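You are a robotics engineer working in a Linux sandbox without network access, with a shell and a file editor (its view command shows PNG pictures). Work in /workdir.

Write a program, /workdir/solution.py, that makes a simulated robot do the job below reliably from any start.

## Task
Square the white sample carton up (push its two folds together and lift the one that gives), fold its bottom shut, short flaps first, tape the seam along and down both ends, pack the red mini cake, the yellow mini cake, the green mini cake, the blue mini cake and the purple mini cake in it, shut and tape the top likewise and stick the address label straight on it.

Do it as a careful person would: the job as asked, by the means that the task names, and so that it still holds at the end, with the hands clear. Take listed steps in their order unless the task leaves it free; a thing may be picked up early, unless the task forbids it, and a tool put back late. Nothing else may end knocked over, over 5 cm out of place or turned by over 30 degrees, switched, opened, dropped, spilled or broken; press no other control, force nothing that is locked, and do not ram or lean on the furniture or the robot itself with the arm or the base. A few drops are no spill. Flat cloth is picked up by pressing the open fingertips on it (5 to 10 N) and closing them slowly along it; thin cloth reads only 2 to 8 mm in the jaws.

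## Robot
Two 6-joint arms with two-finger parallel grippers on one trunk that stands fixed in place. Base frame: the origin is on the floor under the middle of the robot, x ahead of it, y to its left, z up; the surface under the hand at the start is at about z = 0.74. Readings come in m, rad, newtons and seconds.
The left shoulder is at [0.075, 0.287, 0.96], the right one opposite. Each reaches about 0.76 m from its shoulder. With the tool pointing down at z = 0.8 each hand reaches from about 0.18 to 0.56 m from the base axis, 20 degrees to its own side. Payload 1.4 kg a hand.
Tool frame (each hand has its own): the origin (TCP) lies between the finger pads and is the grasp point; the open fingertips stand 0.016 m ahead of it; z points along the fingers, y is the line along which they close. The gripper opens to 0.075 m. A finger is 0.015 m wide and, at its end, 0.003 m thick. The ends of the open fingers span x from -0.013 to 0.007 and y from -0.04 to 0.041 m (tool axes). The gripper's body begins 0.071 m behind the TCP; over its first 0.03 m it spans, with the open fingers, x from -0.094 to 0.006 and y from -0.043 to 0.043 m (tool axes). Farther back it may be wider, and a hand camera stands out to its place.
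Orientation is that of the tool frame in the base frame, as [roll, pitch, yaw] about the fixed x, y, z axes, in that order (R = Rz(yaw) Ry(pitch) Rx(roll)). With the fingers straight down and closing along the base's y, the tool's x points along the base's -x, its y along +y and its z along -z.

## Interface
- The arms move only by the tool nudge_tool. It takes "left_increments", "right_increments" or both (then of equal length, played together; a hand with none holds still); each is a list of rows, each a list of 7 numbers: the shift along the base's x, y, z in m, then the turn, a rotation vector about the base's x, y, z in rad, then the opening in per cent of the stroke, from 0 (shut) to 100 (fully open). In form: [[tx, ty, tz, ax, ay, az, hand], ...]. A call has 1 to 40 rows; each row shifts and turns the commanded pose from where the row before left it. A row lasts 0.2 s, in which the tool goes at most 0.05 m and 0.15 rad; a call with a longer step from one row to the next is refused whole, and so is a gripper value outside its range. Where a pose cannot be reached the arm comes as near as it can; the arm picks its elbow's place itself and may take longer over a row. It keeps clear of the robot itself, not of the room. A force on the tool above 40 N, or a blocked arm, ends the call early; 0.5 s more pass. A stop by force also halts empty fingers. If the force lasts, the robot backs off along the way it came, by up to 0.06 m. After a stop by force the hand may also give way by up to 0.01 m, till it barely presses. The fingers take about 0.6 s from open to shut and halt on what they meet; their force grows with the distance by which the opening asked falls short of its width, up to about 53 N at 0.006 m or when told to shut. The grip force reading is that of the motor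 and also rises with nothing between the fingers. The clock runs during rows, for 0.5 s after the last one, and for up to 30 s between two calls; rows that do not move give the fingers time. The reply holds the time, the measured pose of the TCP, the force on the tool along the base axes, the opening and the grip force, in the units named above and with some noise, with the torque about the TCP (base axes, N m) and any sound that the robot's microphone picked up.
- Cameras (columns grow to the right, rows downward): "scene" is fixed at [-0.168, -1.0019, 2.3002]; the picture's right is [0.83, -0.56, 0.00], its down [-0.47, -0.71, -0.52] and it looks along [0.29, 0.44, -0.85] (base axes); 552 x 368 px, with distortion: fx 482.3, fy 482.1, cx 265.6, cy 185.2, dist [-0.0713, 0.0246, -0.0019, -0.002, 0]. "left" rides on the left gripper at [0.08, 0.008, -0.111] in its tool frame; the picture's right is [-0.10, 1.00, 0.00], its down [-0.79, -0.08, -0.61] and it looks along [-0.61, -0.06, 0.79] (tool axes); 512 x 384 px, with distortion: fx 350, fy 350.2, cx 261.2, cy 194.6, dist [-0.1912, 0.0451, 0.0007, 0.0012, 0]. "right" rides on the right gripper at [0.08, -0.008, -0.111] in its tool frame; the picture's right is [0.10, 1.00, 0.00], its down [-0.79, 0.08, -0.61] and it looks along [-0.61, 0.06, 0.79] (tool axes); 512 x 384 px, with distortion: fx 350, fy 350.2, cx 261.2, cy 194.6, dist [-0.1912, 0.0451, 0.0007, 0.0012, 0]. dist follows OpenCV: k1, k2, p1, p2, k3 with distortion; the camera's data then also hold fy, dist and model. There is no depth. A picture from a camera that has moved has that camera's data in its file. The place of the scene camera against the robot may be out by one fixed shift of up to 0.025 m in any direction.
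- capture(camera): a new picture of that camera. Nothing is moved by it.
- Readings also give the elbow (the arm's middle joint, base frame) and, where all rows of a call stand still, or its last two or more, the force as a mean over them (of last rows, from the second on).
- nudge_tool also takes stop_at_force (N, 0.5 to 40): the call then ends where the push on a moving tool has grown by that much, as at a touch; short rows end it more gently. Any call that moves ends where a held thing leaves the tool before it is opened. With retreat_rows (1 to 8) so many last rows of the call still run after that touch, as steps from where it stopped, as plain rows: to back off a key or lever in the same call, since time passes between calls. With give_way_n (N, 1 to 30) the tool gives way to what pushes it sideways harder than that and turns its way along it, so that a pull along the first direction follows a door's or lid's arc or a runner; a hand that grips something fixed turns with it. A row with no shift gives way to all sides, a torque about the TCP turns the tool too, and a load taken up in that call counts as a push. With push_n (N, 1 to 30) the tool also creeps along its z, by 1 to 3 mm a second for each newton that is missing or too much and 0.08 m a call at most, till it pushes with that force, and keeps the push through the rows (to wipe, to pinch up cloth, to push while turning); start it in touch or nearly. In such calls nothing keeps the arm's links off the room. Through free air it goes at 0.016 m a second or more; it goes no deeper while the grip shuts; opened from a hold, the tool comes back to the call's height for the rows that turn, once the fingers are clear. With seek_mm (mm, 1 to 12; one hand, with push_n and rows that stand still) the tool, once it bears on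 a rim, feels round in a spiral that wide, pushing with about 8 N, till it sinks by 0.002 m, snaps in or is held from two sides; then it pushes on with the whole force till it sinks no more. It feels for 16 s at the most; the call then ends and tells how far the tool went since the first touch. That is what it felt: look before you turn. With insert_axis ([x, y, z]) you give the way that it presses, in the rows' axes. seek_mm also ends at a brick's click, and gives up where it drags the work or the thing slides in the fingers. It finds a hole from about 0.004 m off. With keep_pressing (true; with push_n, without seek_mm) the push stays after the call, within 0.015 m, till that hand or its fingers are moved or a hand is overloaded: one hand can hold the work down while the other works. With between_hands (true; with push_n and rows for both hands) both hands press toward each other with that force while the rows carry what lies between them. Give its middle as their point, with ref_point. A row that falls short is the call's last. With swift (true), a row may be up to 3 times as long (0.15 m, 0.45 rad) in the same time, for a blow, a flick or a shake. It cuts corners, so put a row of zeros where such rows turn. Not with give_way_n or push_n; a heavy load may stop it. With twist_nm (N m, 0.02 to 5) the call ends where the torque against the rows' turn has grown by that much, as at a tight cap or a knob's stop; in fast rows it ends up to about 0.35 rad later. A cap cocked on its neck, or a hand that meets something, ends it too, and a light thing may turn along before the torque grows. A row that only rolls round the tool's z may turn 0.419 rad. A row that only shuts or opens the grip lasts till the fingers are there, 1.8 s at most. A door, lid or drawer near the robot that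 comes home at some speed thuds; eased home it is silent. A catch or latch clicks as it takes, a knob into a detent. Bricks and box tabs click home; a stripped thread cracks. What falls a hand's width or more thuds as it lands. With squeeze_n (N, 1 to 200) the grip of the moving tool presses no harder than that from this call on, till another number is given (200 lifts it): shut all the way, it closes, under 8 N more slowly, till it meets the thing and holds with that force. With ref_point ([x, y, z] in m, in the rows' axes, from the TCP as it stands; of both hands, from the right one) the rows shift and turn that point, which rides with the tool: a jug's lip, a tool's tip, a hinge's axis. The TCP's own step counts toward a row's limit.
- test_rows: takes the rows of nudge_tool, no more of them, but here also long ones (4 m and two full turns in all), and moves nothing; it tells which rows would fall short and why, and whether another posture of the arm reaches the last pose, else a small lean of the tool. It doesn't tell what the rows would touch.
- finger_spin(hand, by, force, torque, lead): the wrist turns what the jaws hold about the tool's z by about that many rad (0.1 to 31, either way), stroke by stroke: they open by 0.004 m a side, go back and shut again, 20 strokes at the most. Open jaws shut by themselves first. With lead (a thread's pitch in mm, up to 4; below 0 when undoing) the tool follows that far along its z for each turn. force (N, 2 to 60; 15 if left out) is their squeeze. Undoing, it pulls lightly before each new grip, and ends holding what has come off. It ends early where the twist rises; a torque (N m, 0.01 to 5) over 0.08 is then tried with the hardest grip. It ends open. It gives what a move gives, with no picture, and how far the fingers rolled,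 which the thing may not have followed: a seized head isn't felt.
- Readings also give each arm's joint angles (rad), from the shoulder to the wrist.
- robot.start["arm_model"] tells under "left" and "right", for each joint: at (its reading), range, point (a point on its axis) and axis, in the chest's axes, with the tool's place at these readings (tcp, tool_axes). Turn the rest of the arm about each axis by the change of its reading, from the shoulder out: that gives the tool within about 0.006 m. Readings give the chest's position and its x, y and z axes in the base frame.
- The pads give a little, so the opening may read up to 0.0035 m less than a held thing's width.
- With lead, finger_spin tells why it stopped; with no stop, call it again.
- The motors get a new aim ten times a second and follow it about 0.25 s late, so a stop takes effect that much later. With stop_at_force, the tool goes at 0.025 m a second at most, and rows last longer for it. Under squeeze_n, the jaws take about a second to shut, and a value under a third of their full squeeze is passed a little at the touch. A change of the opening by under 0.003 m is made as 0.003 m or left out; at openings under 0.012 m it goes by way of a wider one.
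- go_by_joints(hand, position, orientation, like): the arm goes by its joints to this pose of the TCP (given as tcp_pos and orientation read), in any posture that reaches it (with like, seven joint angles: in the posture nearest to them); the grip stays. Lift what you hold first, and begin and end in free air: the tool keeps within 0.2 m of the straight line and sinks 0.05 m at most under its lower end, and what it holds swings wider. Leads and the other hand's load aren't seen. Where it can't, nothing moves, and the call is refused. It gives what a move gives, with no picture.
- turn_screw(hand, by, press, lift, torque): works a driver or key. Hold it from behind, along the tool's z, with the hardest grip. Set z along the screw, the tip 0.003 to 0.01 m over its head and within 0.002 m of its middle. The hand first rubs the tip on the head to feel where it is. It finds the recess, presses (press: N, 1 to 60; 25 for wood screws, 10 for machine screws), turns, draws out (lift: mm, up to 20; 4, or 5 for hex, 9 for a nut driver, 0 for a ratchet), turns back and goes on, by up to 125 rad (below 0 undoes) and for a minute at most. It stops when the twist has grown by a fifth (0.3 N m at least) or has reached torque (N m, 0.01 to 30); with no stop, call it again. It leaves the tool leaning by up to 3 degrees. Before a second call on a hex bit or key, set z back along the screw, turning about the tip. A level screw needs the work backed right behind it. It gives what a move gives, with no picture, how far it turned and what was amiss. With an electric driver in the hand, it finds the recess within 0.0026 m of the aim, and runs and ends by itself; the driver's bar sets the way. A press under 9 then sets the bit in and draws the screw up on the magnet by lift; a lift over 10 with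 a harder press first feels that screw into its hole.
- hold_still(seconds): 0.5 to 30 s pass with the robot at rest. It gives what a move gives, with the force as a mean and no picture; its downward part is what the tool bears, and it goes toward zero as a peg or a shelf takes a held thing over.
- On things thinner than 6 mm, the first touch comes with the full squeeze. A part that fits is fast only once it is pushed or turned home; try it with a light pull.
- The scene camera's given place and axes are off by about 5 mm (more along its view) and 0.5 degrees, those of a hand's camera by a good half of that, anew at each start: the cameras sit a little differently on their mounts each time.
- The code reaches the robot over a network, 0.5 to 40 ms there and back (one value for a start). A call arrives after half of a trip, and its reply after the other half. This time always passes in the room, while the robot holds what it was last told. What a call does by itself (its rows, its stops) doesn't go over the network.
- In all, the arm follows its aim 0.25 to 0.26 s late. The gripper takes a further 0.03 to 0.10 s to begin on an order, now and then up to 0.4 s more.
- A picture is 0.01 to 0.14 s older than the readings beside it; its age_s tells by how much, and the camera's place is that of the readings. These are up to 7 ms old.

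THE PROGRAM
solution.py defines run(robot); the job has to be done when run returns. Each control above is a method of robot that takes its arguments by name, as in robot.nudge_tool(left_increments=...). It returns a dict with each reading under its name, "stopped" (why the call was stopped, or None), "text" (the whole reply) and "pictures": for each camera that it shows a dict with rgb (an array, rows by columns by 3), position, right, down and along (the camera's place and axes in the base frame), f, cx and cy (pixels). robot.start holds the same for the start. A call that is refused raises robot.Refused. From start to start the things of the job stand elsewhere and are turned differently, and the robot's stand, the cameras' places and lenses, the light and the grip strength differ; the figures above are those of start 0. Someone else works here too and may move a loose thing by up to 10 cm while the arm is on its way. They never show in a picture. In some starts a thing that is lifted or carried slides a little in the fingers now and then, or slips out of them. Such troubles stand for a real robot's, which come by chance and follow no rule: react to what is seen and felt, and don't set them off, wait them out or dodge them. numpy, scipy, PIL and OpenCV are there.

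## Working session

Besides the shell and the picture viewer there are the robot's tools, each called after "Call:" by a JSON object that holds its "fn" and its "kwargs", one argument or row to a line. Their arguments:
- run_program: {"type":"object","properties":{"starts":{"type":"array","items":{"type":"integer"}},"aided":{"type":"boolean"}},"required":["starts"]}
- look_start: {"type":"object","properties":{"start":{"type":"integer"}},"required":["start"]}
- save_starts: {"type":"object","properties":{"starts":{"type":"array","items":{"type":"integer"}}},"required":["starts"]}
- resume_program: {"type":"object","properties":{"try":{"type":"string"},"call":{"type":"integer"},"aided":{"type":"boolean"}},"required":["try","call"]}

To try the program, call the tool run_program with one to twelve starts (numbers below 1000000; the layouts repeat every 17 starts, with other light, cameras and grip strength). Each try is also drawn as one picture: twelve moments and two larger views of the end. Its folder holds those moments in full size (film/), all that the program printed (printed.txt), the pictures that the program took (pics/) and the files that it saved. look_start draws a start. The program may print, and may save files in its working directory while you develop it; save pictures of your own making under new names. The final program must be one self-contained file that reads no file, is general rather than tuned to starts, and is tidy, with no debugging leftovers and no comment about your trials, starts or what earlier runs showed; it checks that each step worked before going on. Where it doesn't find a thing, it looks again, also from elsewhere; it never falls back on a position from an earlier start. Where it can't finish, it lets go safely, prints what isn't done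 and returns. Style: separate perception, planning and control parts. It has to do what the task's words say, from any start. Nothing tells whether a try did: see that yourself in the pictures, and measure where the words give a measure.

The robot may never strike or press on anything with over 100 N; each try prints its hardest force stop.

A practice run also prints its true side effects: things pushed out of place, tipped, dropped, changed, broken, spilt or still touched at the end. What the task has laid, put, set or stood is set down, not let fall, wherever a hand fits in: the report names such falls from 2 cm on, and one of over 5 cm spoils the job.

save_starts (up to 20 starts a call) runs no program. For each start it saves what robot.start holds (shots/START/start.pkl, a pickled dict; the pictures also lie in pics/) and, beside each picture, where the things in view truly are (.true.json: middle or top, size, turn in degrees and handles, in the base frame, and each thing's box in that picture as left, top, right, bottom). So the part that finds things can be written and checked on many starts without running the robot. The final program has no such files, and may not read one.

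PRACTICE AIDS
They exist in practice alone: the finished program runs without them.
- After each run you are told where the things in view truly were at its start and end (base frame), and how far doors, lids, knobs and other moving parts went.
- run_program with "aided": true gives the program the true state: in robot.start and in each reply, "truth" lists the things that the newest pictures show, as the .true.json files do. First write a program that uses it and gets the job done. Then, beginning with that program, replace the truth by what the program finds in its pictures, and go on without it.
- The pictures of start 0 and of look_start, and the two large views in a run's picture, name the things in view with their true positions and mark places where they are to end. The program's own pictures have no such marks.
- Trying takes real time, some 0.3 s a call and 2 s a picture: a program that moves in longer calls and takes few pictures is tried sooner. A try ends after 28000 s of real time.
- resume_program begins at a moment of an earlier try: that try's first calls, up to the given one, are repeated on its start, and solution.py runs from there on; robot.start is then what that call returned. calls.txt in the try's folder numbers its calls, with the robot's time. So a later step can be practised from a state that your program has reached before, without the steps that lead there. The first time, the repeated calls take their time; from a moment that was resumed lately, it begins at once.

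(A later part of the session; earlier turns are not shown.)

```bash
cd /workdir; ls dev; wc -l dev/*.py | tail -60
```

```text
__pycache__
brace.py
build.py
cmds.py
control.py
crop.py
da.sh
dbg.py
drive.py
dry.py
dryall.py
ed.py
finders.py
gang.py
geometry.py
glean.py
go.sh
gtrace.py
gtrue.py
head.txt
job.py
jumps.py
lab.py
lab2.py
layouts.py
lend.py
lg.sh
lgrip.py
ltrace.py
mont.py
mover.py
old
ov.py
planning.py
plans.py
ptrace.py
pv.py
py
rec.py
rough.py
search.py
sl.sh
slip.py
stub.py
survey.py
sv.py
things.py
tr.sh
trace.py
views.py
worker.py
x1.py
x2.py
x3.py
x4.py
x5.py
x6.py
xp.py
    12 dev/brace.py
    21 dev/build.py
    22 dev/cmds.py
   219 dev/control.py
     9 dev/crop.py
    15 dev/dbg.py
   135 dev/drive.py
    66 dev/dry.py
     8 dev/dryall.py
    16 dev/ed.py
   322 dev/finders.py
    12 dev/gang.py
   237 dev/geometry.py
    21 dev/glean.py
    12 dev/gtrace.py
    24 dev/gtrue.py
   481 dev/job.py
    17 dev/jumps.py
    55 dev/lab.py
    46 dev/lab2.py
    28 dev/layouts.py
    14 dev/lend.py
    10 dev/lgrip.py
    17 dev/ltrace.py
    14 dev/mont.py
   103 dev/mover.py
     7 dev/ov.py
   202 dev/planning.py
   478 dev/plans.py
    15 dev/ptrace.py
    23 dev/pv.py
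    24 dev/rec.py
    14 dev/rough.py
   101 dev/search.py
    19 dev/slip.py
     7 dev/stub.py
     1 dev/survey.py
    13 dev/sv.py
   236 dev/things.py
    21 dev/trace.py
   205 dev/views.py
   264 dev/worker.py
    12 dev/x1.py
    19 dev/x2.py
    16 dev/x3.py
    14 dev/x4.py
    33 dev/x5.py
    16 dev/x6.py
     6 dev/xp.py
  3682 total
```

```bash
cd /workdir/dev; cat search.py; cat job.py
```

```text
from finders import *


def roomiest(merits, step=1):
    """Merits by (waypoint, manner, setting): one manner, and a setting at each waypoint that changes by little.
    Returns the manner, the settings and their least merit."""
    cost = np.exp(-np.clip(merits, -0.5, 0.5) / 0.06)
    settings = np.arange(merits.shape[2])
    change = np.abs(settings[:, None] - settings)
    change = np.where(change > step, 1e9, 0.003 * change ** 2)
    total, came_from = cost[0], []
    for row in cost[1:]:
        options = total[:, None, :] + change
        came_from.append(options.argmin(2))
        total = options.min(2) + row
    manner, setting = np.unravel_index(total.argmin(), total.shape)
    chosen = [setting]
    for back in came_from[::-1]:
        chosen.insert(0, back[manner, chosen[0]])
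    return manner, chosen, float(merits[np.arange(len(chosen)), manner, chosen].min())


ATTITUDES = np.array([rz(a * DEG) @ ry((p - 90) * DEG) @ FINGERS_DOWN @ rz(r * DEG)
                      for p in range(20, 101, 10) for a in range(-105, 106, 15) for r in range(-100, 101, 25)])


def best_pair(arms, poses, merits, opening, count=40):
    """Of each hand's paths, poses by (waypoint, choice), the two that are roomiest together, and their merit."""
    top = {hand: np.argsort(-merits[hand])[:count] for hand in SIDE}
    spheres = {hand: [arms.spheres(hand, poses[hand][:, k], opening) for k in top[hand]] for hand in SIDE}
    found = (-9, 0, 0)
    for i, a in zip(top["left"], spheres["left"]):
        for j, b in zip(top["right"], spheres["right"]):
            own = min(merits["left"][i], merits["right"][j]) + 0.05 * (merits["left"][i] + merits["right"][j])
            if own > found[0]:
                found = max(found, (min(own, 12 * gaps_between(a, b).min()), i, j))
    return {"left": poses["left"][:, found[1]], "right": poses["right"][:, found[2]]}, found[0]


def smoothest(poses, merits, turn=0.45, stiffness=0.3):
    """One of the poses, given by (waypoint, choice), at each waypoint: roomy ones, with small turns between them."""
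    good = [np.argsort(-row)[:400] for row in merits]
    total, came_from = 0, []
    for k, chosen in enumerate(good):
        if k:
            trace = poses[k][chosen, :3, :3].reshape(-1, 9) @ poses[k - 1][good[k - 1], :3, :3].reshape(-1, 9).T
            angle = np.arccos(np.clip((trace - 1) / 2, -1, 1))
            options = total + np.where(angle > turn, 1e9, stiffness * angle ** 2)
            came_from.append(options.argmin(1))
            total = options.min(1)
        total = total + np.exp(-np.clip(merits[k][chosen], -0.5, 0.5) / 0.06)
    picks = [int(total.argmin())]
    for back in came_from[::-1]:
        picks.insert(0, back[picks[0]])
    picks = [chosen[pick] for chosen, pick in zip(good, picks)]
    return [row[k] for row, k in zip(poses, picks)], min(row[k] for row, k in zip(merits, picks)) - 9 * (total.min() > 1e8)


def smoothest_pair(arms, poses, merits, opening, **options):
    """Paths for both hands that also keep them clear of each other."""
    def beside(hand, path):
        return smoothest(poses[hand], [kept_apart(arms, hand, choices, row, opening, arms.spheres(OTHER[hand], [T], opening))
                                       for row, choices, T in zip(merits[hand], poses[hand], path)], **options)

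    results = []
    for hand in SIDE:
        paths, worth = {hand: smoothest(poses[hand], merits[hand], **options)[0]}, {}
        for _ in range(3):
            hand = OTHER[hand]
            paths[hand], worth[hand] = beside(hand, paths[OTHER[hand]])
        results.append((paths, min(worth.values())))
    return max(results, key=lambda result: result[1])


def between(A, B, part):
    return moved(A, difference(A, B) * part)


def best(choices, merits, what, enough=0.3, liking=0.0):
    """The choice with the highest merit; among those with enough, the best liked."""
    k = int(np.argmax(np.minimum(merits, enough) + 0.01 * np.asarray(merits) + liking))
    require(merits[k], what)
    return choices[k]


def require(merit, what):
    if merit < -0.04:
        raise Failure("there is no room or reach to %s" % what)


def apart(arms, hand, poses, opening, spheres):
    """Merits of poses for keeping clear of the other arm in all of its given postures."""
    own = arms.spheres(hand, poses, opening)
    return 0.03 + 10 * np.min([gaps_between(own, (centres[None], spheres[1])) for centres in spheres[0]], 0)


def kept_apart(arms, hand, poses, merits, opening, spheres):
    merits, fit = np.array(merits), np.asarray(merits) > -0.1
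    if fit.any():
        merits[fit] = np.minimum(merits[fit], apart(arms, hand, poses[fit], opening, spheres))
    return merits
from worker import *


# =====================================================================================
# Control: the steps of the job
# =====================================================================================
TOP_SPOTS = {"left": (-0.092, 0, TOP + 0.002), "right": (0.092, 0, TOP + 0.002)}
TAPED_DEPTH = 0.028


class Job(Worker):
    """Each step begins from the state that was last seen, so that it can be taken up again after a trouble."""

    def __init__(self, robot):
        super().__init__(robot)
        self.retry = 0

    # ---- the carton's place and shape ----------------------------------------------
    def drag(self, goal, spots, force=4):
        """Slide the carton to a pose with fingertips that press on it. They slip a little, so they go a little beyond."""
        arms, carton = self.arms, self.carton
        for span in (1, 0.7):
            paths, merit = plan_drag(arms, carton, goal, {hand: vec(span, 1, 1) * spot for hand, spot in spots.items()})
            if merit > 0.03:
                break
        if merit < 0:
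            goal = between(carton.T, goal, 0.6)
            paths, merit = plan_drag(arms, carton, goal, {"right": np.mean(list(spots.values()), 0)})
        require(merit, "drag the carton")
        arms.travel({**PARK, **{hand: raised(path[0], 0.04) for hand, path in paths.items()}}, 0)
        self.move({hand: [raised(path[0], 0.004), Step(path[0], -force * EZ)] for hand, path in paths.items()}, speed=0.06)
        ways = {hand: unit(tf(path[-1], TIP) - tf(path[0], TIP) + 1e-9) for hand, path in paths.items()}
        self.move({hand: [Step(shifted(T, 0.009 * ways[hand]), force * (0.33 * ways[hand] - EZ)) for T in path[1:]]
                   for hand, path in paths.items()}, speed=0.08)
        self.move({hand: [arms.where(hand), raised(arms.where(hand), 0.04)] for hand in paths}, speed=0.1)
        self.see_carton(carton.moved_to(goal))

    def make_room(self):
        """Bring the flat carton to where it can be squared, and the loose things out of its way."""
        for enough in (0.06, 0.04, 0.02, 0, -0.02, -0.03):
            flat = self.carton
            there = plan_squaring_site(self.arms, flat, enough)
            self.clear(squaring_zone(self.arms, flat, there))
            if there is not flat:
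                self.drag(there.T, {"left": (-0.15, 0.004, 0), "right": (0.11, 0.004, 0)}, 7)
            elif separation(self.see_carton(), flat) < 0.02:
                return
        raise Failure("the flat carton does not come to its place")

    def on_fold(self, flat):
        radius = norm(tf(self.arms.where("right"), TIP) - tf(on_table(*footing(flat)), (LENGTH / 2, 0, 0)))
        confirm(radius > 0.145, "the fingertip has slipped off the fold")

    def lead_fold(self, flat, *stages):
        """Lead the right fold along its arc through stages (angle, force), against the left fingertip on the other fold."""
        left, steps = fold_tool("left", flat, -0.125, 0), []
        for angle, force in stages:
            T = on_arc(flat, angle)
            push = force * unit(tf(left, TIP) - tf(T, TIP))
            steps.append((Step(left, -push * vec(1, 1, 0) - 2 * EZ), Step(T, push)))
        self.move(dict(zip(SIDE, zip(*steps))), speed=0.05)
        self.on_fold(flat)

    def meet_groove(self, flat, height):
        """Set the left fingertip on the table at one fold of the flat carton, and the right one between the walls' ends at the other,
        at a height over the table as it feels it. The right hand repeats its approach till the joints' friction is made up for."""
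        arms, u = self.arms, heading(footing(flat)[1])
        above = {"left": fold_tool("left", flat, -0.135, 0.008), "right": fold_tool("right", flat, 0.312, 0.008)}
        arms.travel({hand: raised(T, 0.04) for hand, T in above.items()}, 0)
        self.move({hand: [T] for hand, T in above.items()}, speed=0.08)
        arms.settle(above, 0.003, 1)
        self.move({hand: [Step(raised(arms.aimed(hand), -0.008), -4 * EZ)] for hand in SIDE}, speed=0.04, rest=1)
        goal = fold_tool("right", flat, 0.297, height + tf(arms.where("right"), TIP)[2] - TABLE_Z)
        T = shifted(goal, -0.003 * u - 0.001 * EZ)
        for _ in range(5):
            self.move({"left": [Step(fold_tool("left", flat, -0.122, 0), -2 * EZ)], "right": [shifted(T, 0.025 * u), T]}, speed=0.04)
            error = tf(goal, TIP) - tf(arms.where("right"), TIP)
            if abs(error[2]) < 0.0008:
                break
            T = shifted(T, 0.8 * error - 0.5 * (error @ u) * u)

    def buckle(self, flat):
        """Push the flat carton's folds together and lift the right one."""
        arms, u = self.arms, heading(footing(flat)[1])
        self.meet_groove(flat, (0.0072, 0.0058, 0.0086)[self.retry % 3])
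        left, right = fold_tool("left", flat, -0.125, 0), arms.aimed("right")
        for force, lift in ((3, 0), (12, 0), (25, 0), (25, 0.007), (25, 0.02)):
            self.move({"left": [Step(left, force * u - 2 * EZ)], "right": [Step(raised(right, lift), -force * u)]}, speed=0.03)
            self.on_fold(flat)
        self.lead_fold(flat, (15, 25), (25, 22), (35, 17))
        opened = norm(tf(arms.where("right"), TIP) - tf(arms.where("left"), TIP)) < 0.389
        if not opened:
            self.lead_fold(flat, (15, 17), (2, 12))
        confirm(opened, "the carton has not opened")

    def meet_fold(self, flat, angle):
        """Set the fingertips on both folds of a carton that stands partly open."""
        arms, u = self.arms, heading(footing(flat)[1])
        left, right = fold_tool("left", flat, -0.137, 0), on_arc(flat, angle)
        outward = unit(heading(footing(flat)[1]) * np.cos(angle * DEG / 2) + EZ * np.sin(angle * DEG / 2))
        arms.travel({"left": raised(shifted(left, -0.01 * u), 0.04), "right": shifted(right, 0.04 * outward)}, 0)
        self.move({"left": [raised(left, 0.006), Step(left, -2 * EZ)], "right": [shifted(right, 0.016 * outward)]}, speed=0.06)
        arms.settle({"right": shifted(right, 0.016 * outward)}, 0.001)
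        self.lead_fold(flat, (angle, 3), (angle, np.interp(angle, (20, 60, 90), (20, 9, 6))))

    def lean_over(self, flat, angle, seconds):
        """Lead the walls from their angle over to the other side and keep them there, so that they spring back square."""
        press = unit(-EZ - 0.22 * heading(footing(flat)[1]))
        self.lead_fold(flat, *[stage for stage in ((45, 13), (55, 10), (65, 8), (78, 6)) if stage[0] > angle], (max(angle, 90), 6))
        self.move({"left": [fold_tool("left", flat, -0.16, 0.04), fold_tool("left", flat, -0.24, 0.12)],
                   "right": [Step(on_arc(flat, 94), 8 * press), Step(on_arc(flat, 98), 11 * press)]})
        self.go("right", *[Step(on_arc(flat, angle), 10 * press) for angle in (108, 116, 124, 132, 137)], speed=0.05)
        self.arms.rest(seconds)
        self.go("right", *[Step(on_arc(flat, angle), 2 * press) for angle in (125, 112, 100)], raised(on_arc(flat, 94), 0.008),
                raised(on_arc(flat, 94), 0.05), speed=0.06)
        self.see_carton(flat.sheared(0))

    def square(self):
        for seconds in (6, 10, 20):
            if self.carton.shear < 4 * DEG:
                break
            angle = 90 - self.carton.shear / DEG
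            if angle < 12:
                self.make_room()
            self.guesses = [self.carton.sheared(shear * DEG) for shear in (0, 45)]
            if angle < 12:
                self.buckle(self.carton)
            else:
                self.meet_fold(self.carton, angle)
            self.lean_over(self.carton, angle, seconds)
        confirm(abs(self.carton.shear) < 12 * DEG, "the carton is not square")

    def stand_up(self, foot):
        arms, carton = self.arms, self.carton
        meet, path, merit, standing = plan_stand_up(arms, carton, standing_site(arms, STANDING_YAW), foot)
        require(merit, "stand the carton up")
        arms.travel({"left": PARK["left"], "right": drawn_back(meet, FLAP_ENTRY)}, 0.05)
        self.arrive("right", meet, speed=0.06)
        self.go("right", Step(between(meet, path[0], 0.5), opening=0.02), Step(path[0], opening=0), rest=3, speed=0.05)
        confirm(0.0012 < arms.width("right") < 0.009, "the right hand has missed the flap")
        self.guesses = [standing.folded({FAR_FLAP: -10 * DEG}), carton]
        self.go("right", *[raised(T, -0.004 * (k >= 4)) for k, T in enumerate(path)][1:], speed=0.06, rest=1)
        arms.grip("right", 0.05)
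        self.go("right", drawn_back(path[-1], 0.045), speed=0.08)
        confirm(not self.see_carton().lies, "the carton has fallen back")

    def lay_down(self):
        arms = self.arms
        for _ in range(3):
            there = plan_turning_site(arms, self.carton)
            if there is self.carton:
                break
            self.drag(there.T, TOP_SPOTS)
        path, merit, lying_down = plan_lay_down(arms, self.carton)
        require(merit, "lay the carton down")
        arms.travel({"left": PARK["left"], "right": raised(path[0], 0.04)}, 0)
        self.arrive("right", raised(path[0], 0.008), speed=0.06)
        arms.bias["right"] = (arms.aimed("right") - raised(path[0], 0.008))[:3, 3]
        self.guesses = [lying_down.moved_to(shifted(lying_down.T, 0.05 * lying_down.T[:3, 2])), self.carton]
        arms.track([{"right": [Step(T, -force * EZ)]} for T, force in zip(path, (4, 4, 3, 2, 1.5))], np.eye(3)[:2], speed=0.04)
        self.go("right", *[shifted(T, arms.bias["right"]) for T in path[5:]], speed=0.03)
        confirm(self.see_carton().lies, "the carton has not tipped over")

    def upend(self):
        """Stand the squared carton on its top flaps."""
        if self.carton.lies:
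            self.square()
            self.stand_up(HEIGHT / 2 + FLAP)

    def turn_over(self):
        if self.carton.shut:
            self.lay_down()
        if self.carton.lies:
            self.stand_up(TOP)
        self.spread()

    # ---- flaps ---------------------------------------------------------------------
    def spread(self):
        """Slide the open carton to its site and bend its long flaps outward, clear of the short ones."""
        arms, site = self.arms, standing_site(self.arms, FOLDING_YAW)
        if self.carton.gapes and stands_at(self.carton, site, 0.025, 5 * DEG):
< truncated lines 283-311 >
... hand, key, last, seconds):
        arms, carton = self.arms, self.carton
        plan = plan_fold(arms, hand, carton, key, last)
        self.park(OTHER[hand])
        self.fold(hand, *plan)
        arms.rest(seconds)
        self.leave_flap(hand, plan[2])
        self.see_carton(carton.folded({key: 0.64 * (last - 12) * DEG}))

    def crease(self, hand, key, last):
        """Bend a flap far beyond level, so that it springs back to level."""
        arms, carton = self.arms, self.carton
        steps = plan_crease(arms, hand, carton, key, last)
        arms.travel({OTHER[hand]: PARK[OTHER[hand]], hand: raised(steps[0].T, 0.03)}, steps[0].opening)
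        arms.track([{hand: [step]} for step in steps[:1] * 2 + steps + steps[-1:]], sliding=True, speed=0.05)
        arms.rest(2)
        self.go(hand, *[Step(step.T, opening=step.opening) for step in steps[-2::-1]], raised(steps[0].T, 0.03), speed=0.06)
        self.see_carton(carton.folded({key: PI / 2}))

    def fold_right_flap(self):
        if self.carton.flaps[RIGHT_FLAP] < 42 * DEG:
            self.fold_alone("right", RIGHT_FLAP, 100, 3 + 4 * self.retry)
            confirm(self.carton.flaps[RIGHT_FLAP] > 42 * DEG, "the right flap has sprung back")
        for last, enough in ((152, 82), (158, 80), (162, 75)):
            if self.carton.flaps[RIGHT_FLAP] < enough * DEG:
                self.crease("right", RIGHT_FLAP, last)
        confirm(self.carton.flaps[RIGHT_FLAP] > 71 * DEG, "the right flap does not stay down")

    def fold_far_flap(self):
        """The right hand folds the left short flap and holds it down till the far flap lies over it."""
        arms, carton = self.arms, self.carton
        short, far = plan_trapping(arms, carton)
        self.park("left")
        self.guesses = [carton.folded({LEFT_FLAP: 87 * DEG, FAR_FLAP: 50 * DEG})]
        self.fold("right", *short)
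        self.fold("left", *far, holding=short[2])
        arms.rest(6)
        self.leave_flap("left", far[2])
        confirm(self.see_carton().traps_short_flaps, "the far flap does not lie over the short ones")

    def slide_to(self, site):
        slack = 0.75 ** self.retry
        for _ in range(2):
            if stands_at(self.carton, site, 0.016 * slack, 4 * DEG * slack):
                break
            if self.carton.shut:
                self.drag(raised(site, self.carton.T[2, 3] - TABLE_Z), TOP_SPOTS)
                continue
            hand, path, there = plan_slide(self.arms, self.carton, site)
            self.park(OTHER[hand])
            self.pinch({hand: path})
            self.go(hand, Step(path[2], -0.5 * EZ), speed=0.04, turn=0.15)
            self.arms.settle({hand: path[2]}, 0.003, 2)
            self.go(hand, Step(path[2], opening=PINCH_OPENING), path[3], speed=0.08)
            self.see_carton(there)

    def close(self):
        """Fold the upper flaps shut, short ones first, and tape them."""
        if self.is_taped():
            return
        self.stage_gun()
        if not self.carton.traps_short_flaps:
            self.spread()
            self.fold_right_flap()
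            self.fold_far_flap()
        for seconds in (6, 8, 12):
            if np.ptp(self.carton.gap) > 0.061:
                self.fold_alone("left", min(LONG_FLAPS, key=self.carton.flaps.get), 90, seconds)
        confirm(np.ptp(self.carton.gap) < 0.069, "the long flaps have sprung back")
        self.slide_to(standing_site(self.arms, TAPING_YAW))
        self.take_gun(TAPING_GRIP)
        self.tape(self.sight_gun())
        confirm(self.is_taped(), "the tape does not run along the seam and down both ends")

    # ---- tape ----------------------------------------------------------------------
    def sight_gun(self):
        """Show the gun to the left camera, in line with the seam. Returns the tool's pose in the frame of the gun as it is seen."""
        arms, carton = self.arms, self.carton
        arms.travel({"right": gun_upright(carton, WALL_RUN + 0.04, TOP + 0.08, 110) @ TAPING_GRIP}, speed=0.15, turn=0.5)
        self.view_from(["left"], carton.at(END + 0.04, 0, TOP + 0.09), 0.42, carton.T[:3, :3] @ vec(1, 0, -0.6))
        confirm(not has_moved(carton, self.look(["left"])), "the carton has been moved")
        nose = find_nose(GunNose(arms.where("right") @ inv(TAPING_GRIP)), TAPING_GRIP, self.seen)
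        confirm(nose, "the tape gun does not show in the hand")
        return inv(shifted(nose.T, -seam_offset(carton, self.seen))) @ arms.where("right")

    def hold_long_flaps(self):
        """Leaves the open left hand astride the seam, holding both flaps down."""
        arms, carton = self.arms, self.carton
        hold = plan_press(arms, "left", carton, -0.075, STROKE, alone=False)
        astride = shifted(hold, np.mean(carton.gap) * carton.T[:3, 1])
        arms.travel({"left": raised(astride, 0.085)}, STROKE)
        self.arrive("left", raised(astride, 0.07), speed=0.06)
        self.go("left", raised(arms.aimed("left"), -0.025), Step(raised(hold, 0.025), -3 * EZ), Step(hold, -10 * EZ), Step(hold, -16 * EZ), speed=0.04)
        self.things["carton"], self.guesses = carton.closed(), [carton.closed(), carton.closed(52 * DEG)]
        confirm(abs(arms.where("left")[2, 3] - hold[2, 3]) < 0.016, "the long flaps are not down")

    def tape(self, grip):
        """Roll the gun up the right wall, along the seam and down the left wall, and cut the tape. The left hand holds the carton:
        first astride the seam, then beside it."""
        arms, carton = self.arms, self.carton.closed()
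        R = carton.T[:3, :3]

        def step(x, z, raise_by, fx=0.0, fz=0.0):
            T = shifted(gun_upright(carton, x, z, raise_by), -ROLLER_DRIFT * (fz < -2 and x < 0.05) * R[:, 1])
            return Step(T @ grip, R @ vec(fx, 0, fz), inv(grip)[:3, 3])

        def roll(steps, lower=0.0, may_snap=False):
            """Returns how far the roller has gone beyond its last aim."""
            for s in [s.shifted(-lower * EZ) for s in steps]:
                pressing = R.T @ s.wrench[:3]
                brace = Step(arms.aimed("left"), -HOLDING_FORCE * EZ - 0.6 * pressing[0] * R[:, 0])
                arms.track([{"right": [s]}], R.T[np.abs(pressing) < 1.2], meanwhile={"left": [brace]}, speed=0.05)
                beyond = (tf(arms.where("right"), s.at) - tf(s.T, s.at)) @ unit(s.wrench[:3] + 1e-9)
                confirm(norm(pressing) < 3 or beyond < 0.022, "the tape gun has lost touch with the carton")
                confirm(may_snap or not arms.heard("snap"), "the tape has torn")
            return beyond

        steps = [step(x, z, raise_by, fx, fz) for (x, z, _, _, fx, fz), raise_by in zip(TAPE_PATH, plan_taping(arms, carton, grip))]
        cuts = [step(-WALL_RUN, TAPE_PATH[-1][1], raise_by, 4, 0) for raise_by in (42, 50, 56, 62)]
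        off = step(-WALL_RUN - 0.025, TAPE_PATH[-1][1], 42)
        self.hold_long_flaps()
        hold = plan_hold(arms, carton, steps[HAND_OVER:] + cuts + [off])
        arms.travel({"right": steps[0].T}, speed=0.15, turn=0.5)
        roll(steps[:UNDER_WAY], may_snap=True)
        lower = np.clip(roll(steps[UNDER_WAY:HAND_OVER + 1]) - GRIP_GIVE, 0, 0.012)
        self.go("left", arms.aimed("left"), raised(arms.aimed("left"), 0.035))
        arms.travel({"left": raised(hold, 0.03)}, 0)
        self.go("left", hold, Step(hold, -16 * EZ), speed=0.06)
        roll(steps[HAND_OVER + 1:-1], lower)
        for cut in steps[-1:] + cuts:
            roll([cut], lower, may_snap=True)
            if arms.heard("snap"):
                break
        self.move({"right": [off], "left": [Step(hold, -12 * EZ)]}, speed=0.05)
        self.go("left", hold, raised(hold, 0.03))
        self.park("left")
        self.put_down("right")
        self.see_carton()

    def is_taped(self):
        """Judge the tape by the last look at the carton."""
        return self.carton.shut and taped_share(self.carton, self.seen, -0.115, 0.115) > 0.85 and all(map(self.end_is_taped, SIDE))

    def end_is_taped(self, hand):
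        """Whether the tape runs down the end wall on this hand's side. The hand takes a closer look if the last one does not show that."""
        carton, side = self.carton, -SIDE[hand]
        for sight in ((-side, 0.2, -0.2), (-side, 0.3, -0.6)):
            with contextlib.suppress(Failure):
                if taped_depth(carton, self.seen, side) < TAPED_DEPTH:
                    self.view_from([hand], carton.at(side * END, 0, 0.02), 0.33, carton.T[:3, :3] @ sight)
                    self.look([hand])
        return taped_depth(carton, self.seen, side) >= TAPED_DEPTH

    # ---- cakes and label -----------------------------------------------------------
    def look_inside(self):
        self.arms.travel({"right": plan_view(self.arms, "right", self.carton.at(0, 0.05, 0), -EZ)}, speed=0.16, turn=0.55)
        return self.look(["right"])

    def is_packed(self, name):
        return holds(self.carton, name, self.seen) or holds(self.carton, name, self.look_inside())

    def pack(self, name):
        arms = self.arms
        if name not in self.things and self.is_packed(name):
            return
        self.spread()
        paths, setting = plan_packing(arms, self.carton, COLOURS.index(name))

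        def merits():
            return np.minimum(setting, cake_merits(arms, "right", name, self.known(name).T).max(1) + 0.04)

        enough = min(0.09, setting.max() - 0.02)
        if merits().max() < enough:
            self.move_cake(name, self.carton.points(), setting > enough)
        self.park("left")
        tilt = best(range(len(paths)), merits(), "pack the %s cake" % name, 0.2, -0.0002 * np.abs(CAKE_TILTS))
        entry, above, low, there, clear = paths[tilt]
        self.pick_cake("right", name, tilt)
        confirm(not has_moved(self.carton, self.look_inside()), "the carton has been moved")
        arms.travel({"right": entry}, speed=0.16, turn=0.55)
        self.arrive("right", above, speed=0.1)
        arms.bias["right"] = (arms.aimed("right") - above)[:3, 3]
        arms.track([{"right": [Step(T)]} for T in (low, there, raised(there, -0.004))], speed=0.06)
        del self.loads["right"]
        arms.let_go("right", 0.066)
        self.go("right", clear, entry, speed=0.1)
        arms.grip("right", STROKE, 1, squeeze_n=200)
        self.see_carton()
        confirm(self.is_packed(name), "the %s cake does not show in the carton" % name)

    def take_label(self):
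        """Peel the label off its feeder by its free end, which the slanting fingers bend upward. Returns the tool's pose in the label's frame."""
        arms = self.arms
        there = plan_labelling_site(arms, self.carton)
        if there is not self.carton:
            self.drag(there.T, TOP_SPOTS, 6)
        self.park("right")
        label = self.see("feeder", "left", 0.33).T
        confirm(share("white", self.seen, label, (-0.02, 0.05), (-0.03, 0.03)) > 0.4, "there is no label on the feeder")
        grip = best(LABEL_GRIPS, label_merits(arms, self.carton), "take the label", 0.15, -0.001 * np.arange(len(LABEL_GRIPS)))
        arms.travel({"left": shifted(label @ grip, -0.04 * label[:3, 0])}, 0.035)
        self.go("left", label @ grip, speed=0.04)
        self.arrive("left", raised(label @ grip, -Feeder.OVERHANG * grip[2, 2]), speed=0.04)
        arms.grip("left", 0, 5)
        self.go("left", *[shifted(label @ grip, rise * EZ - back * label[:3, 0]) for rise, back in ((0.018, 0.005), (0.05, 0.03))], speed=0.025)
        self.go("left", shifted(label @ grip, 0.14 * EZ - 0.06 * label[:3, 0]), speed=0.06)
        arms.take("left", carried(inv(grip), balls((-0.03, 0, -0.015), (0.03, 0, -0.055), 0.04, 2)))
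        return grip

    def lay_label(self, grip):
        """Lower the label onto the carton, free end first; the right hand holds that end while the left lets go."""
        arms = self.arms
        for _ in range(3):
            carton = self.carton
            arms.travel({"left": label_on(carton, 0, 0.1) @ grip}, speed=0.12, turn=0.4)
            if separation(self.see_carton(hands=["right"]), carton) < 0.02:
                break
        self.arrive("left", label_on(carton, 0, 0.075, 5) @ grip, speed=0.05)
        offset = (arms.aimed("left") - label_on(carton, 0, 0.075, 5) @ grip)[:3, 3]
        self.go("left", *[shifted(label_on(carton, 0, height, pitch) @ grip, offset) for height, pitch in ((0.04, 15), (0.012, 12))], speed=0.03)
        arms.take("left", NOTHING)
        dab = plan_press(arms, "right", carton, 0.015, alone=False)
        arms.travel({"right": raised(dab, 0.05)}, 0)
        self.go("right", dab, Step(dab, -8 * EZ), speed=0.05)
        arms.grip("left", 0.014)
        self.go("left", label_on(carton, 0.05, 0.012, 12) @ grip, speed=0.02)
        self.go("left", label_on(carton, 0.07, 0.07, 20) @ grip)
        self.go("right", dab, raised(dab, 0.05))

    def is_labelled(self):
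        """Whether, in the last look at the carton, something hides the middle of its tape."""
        return taped_share(self.carton, self.seen, -0.055, 0.025) < 0.25

    def stick_label(self):
        self.see_carton()
        if not self.is_labelled():
            self.lay_label(self.take_label())
        self.park("left")
        for x in (0.028, -0.015, -0.055):
            dab = plan_press(self.arms, "right", self.carton, x, 0.04)
            self.arms.travel({"right": raised(dab, 0.04)}, 0.04)
            self.go("right", dab, Step(dab, -7 * EZ), dab, raised(dab, 0.04), speed=0.06)
        self.see_carton()
        confirm(self.is_labelled(), "the label does not show on the carton")

    # ---- the whole job -------------------------------------------------------------
    def steps(self):
        return [("find the things", self.survey), ("square the carton up", self.upend), ("fold and tape its bottom", self.close),
                ("turn it over", self.turn_over), *[("pack the %s cake" % name, functools.partial(self.pack, name)) for name in COLOURS],
                ("shut and tape the top", self.close), ("stick the label on", self.stick_label)]

    def attempt(self, step, tries=6):
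        """Take a step, again after each trouble. Returns whether it worked."""
        troubles = Failure, self.arms.robot.Refused
        for self.retry in range(tries):
            try:
                step()
                return True
            except troubles as trouble:
                print("Trouble: %s." % trouble)
            with contextlib.suppress(*troubles):
                self.recover()
        return False


def run(robot):
    job = Job(robot)
    left_to_do = [what for what, _ in itertools.dropwhile(lambda step: job.attempt(step[1]), job.steps())]
    for what, step in (("put the tape gun back", job.return_gun), ("draw the hands back", functools.partial(job.park, *SIDE))):
        if not job.attempt(step, 3):
            left_to_do.append(what)
    print("Not done: %s." % "; ".join(left_to_do) if left_to_do else "The carton is packed, taped and labelled.")
```

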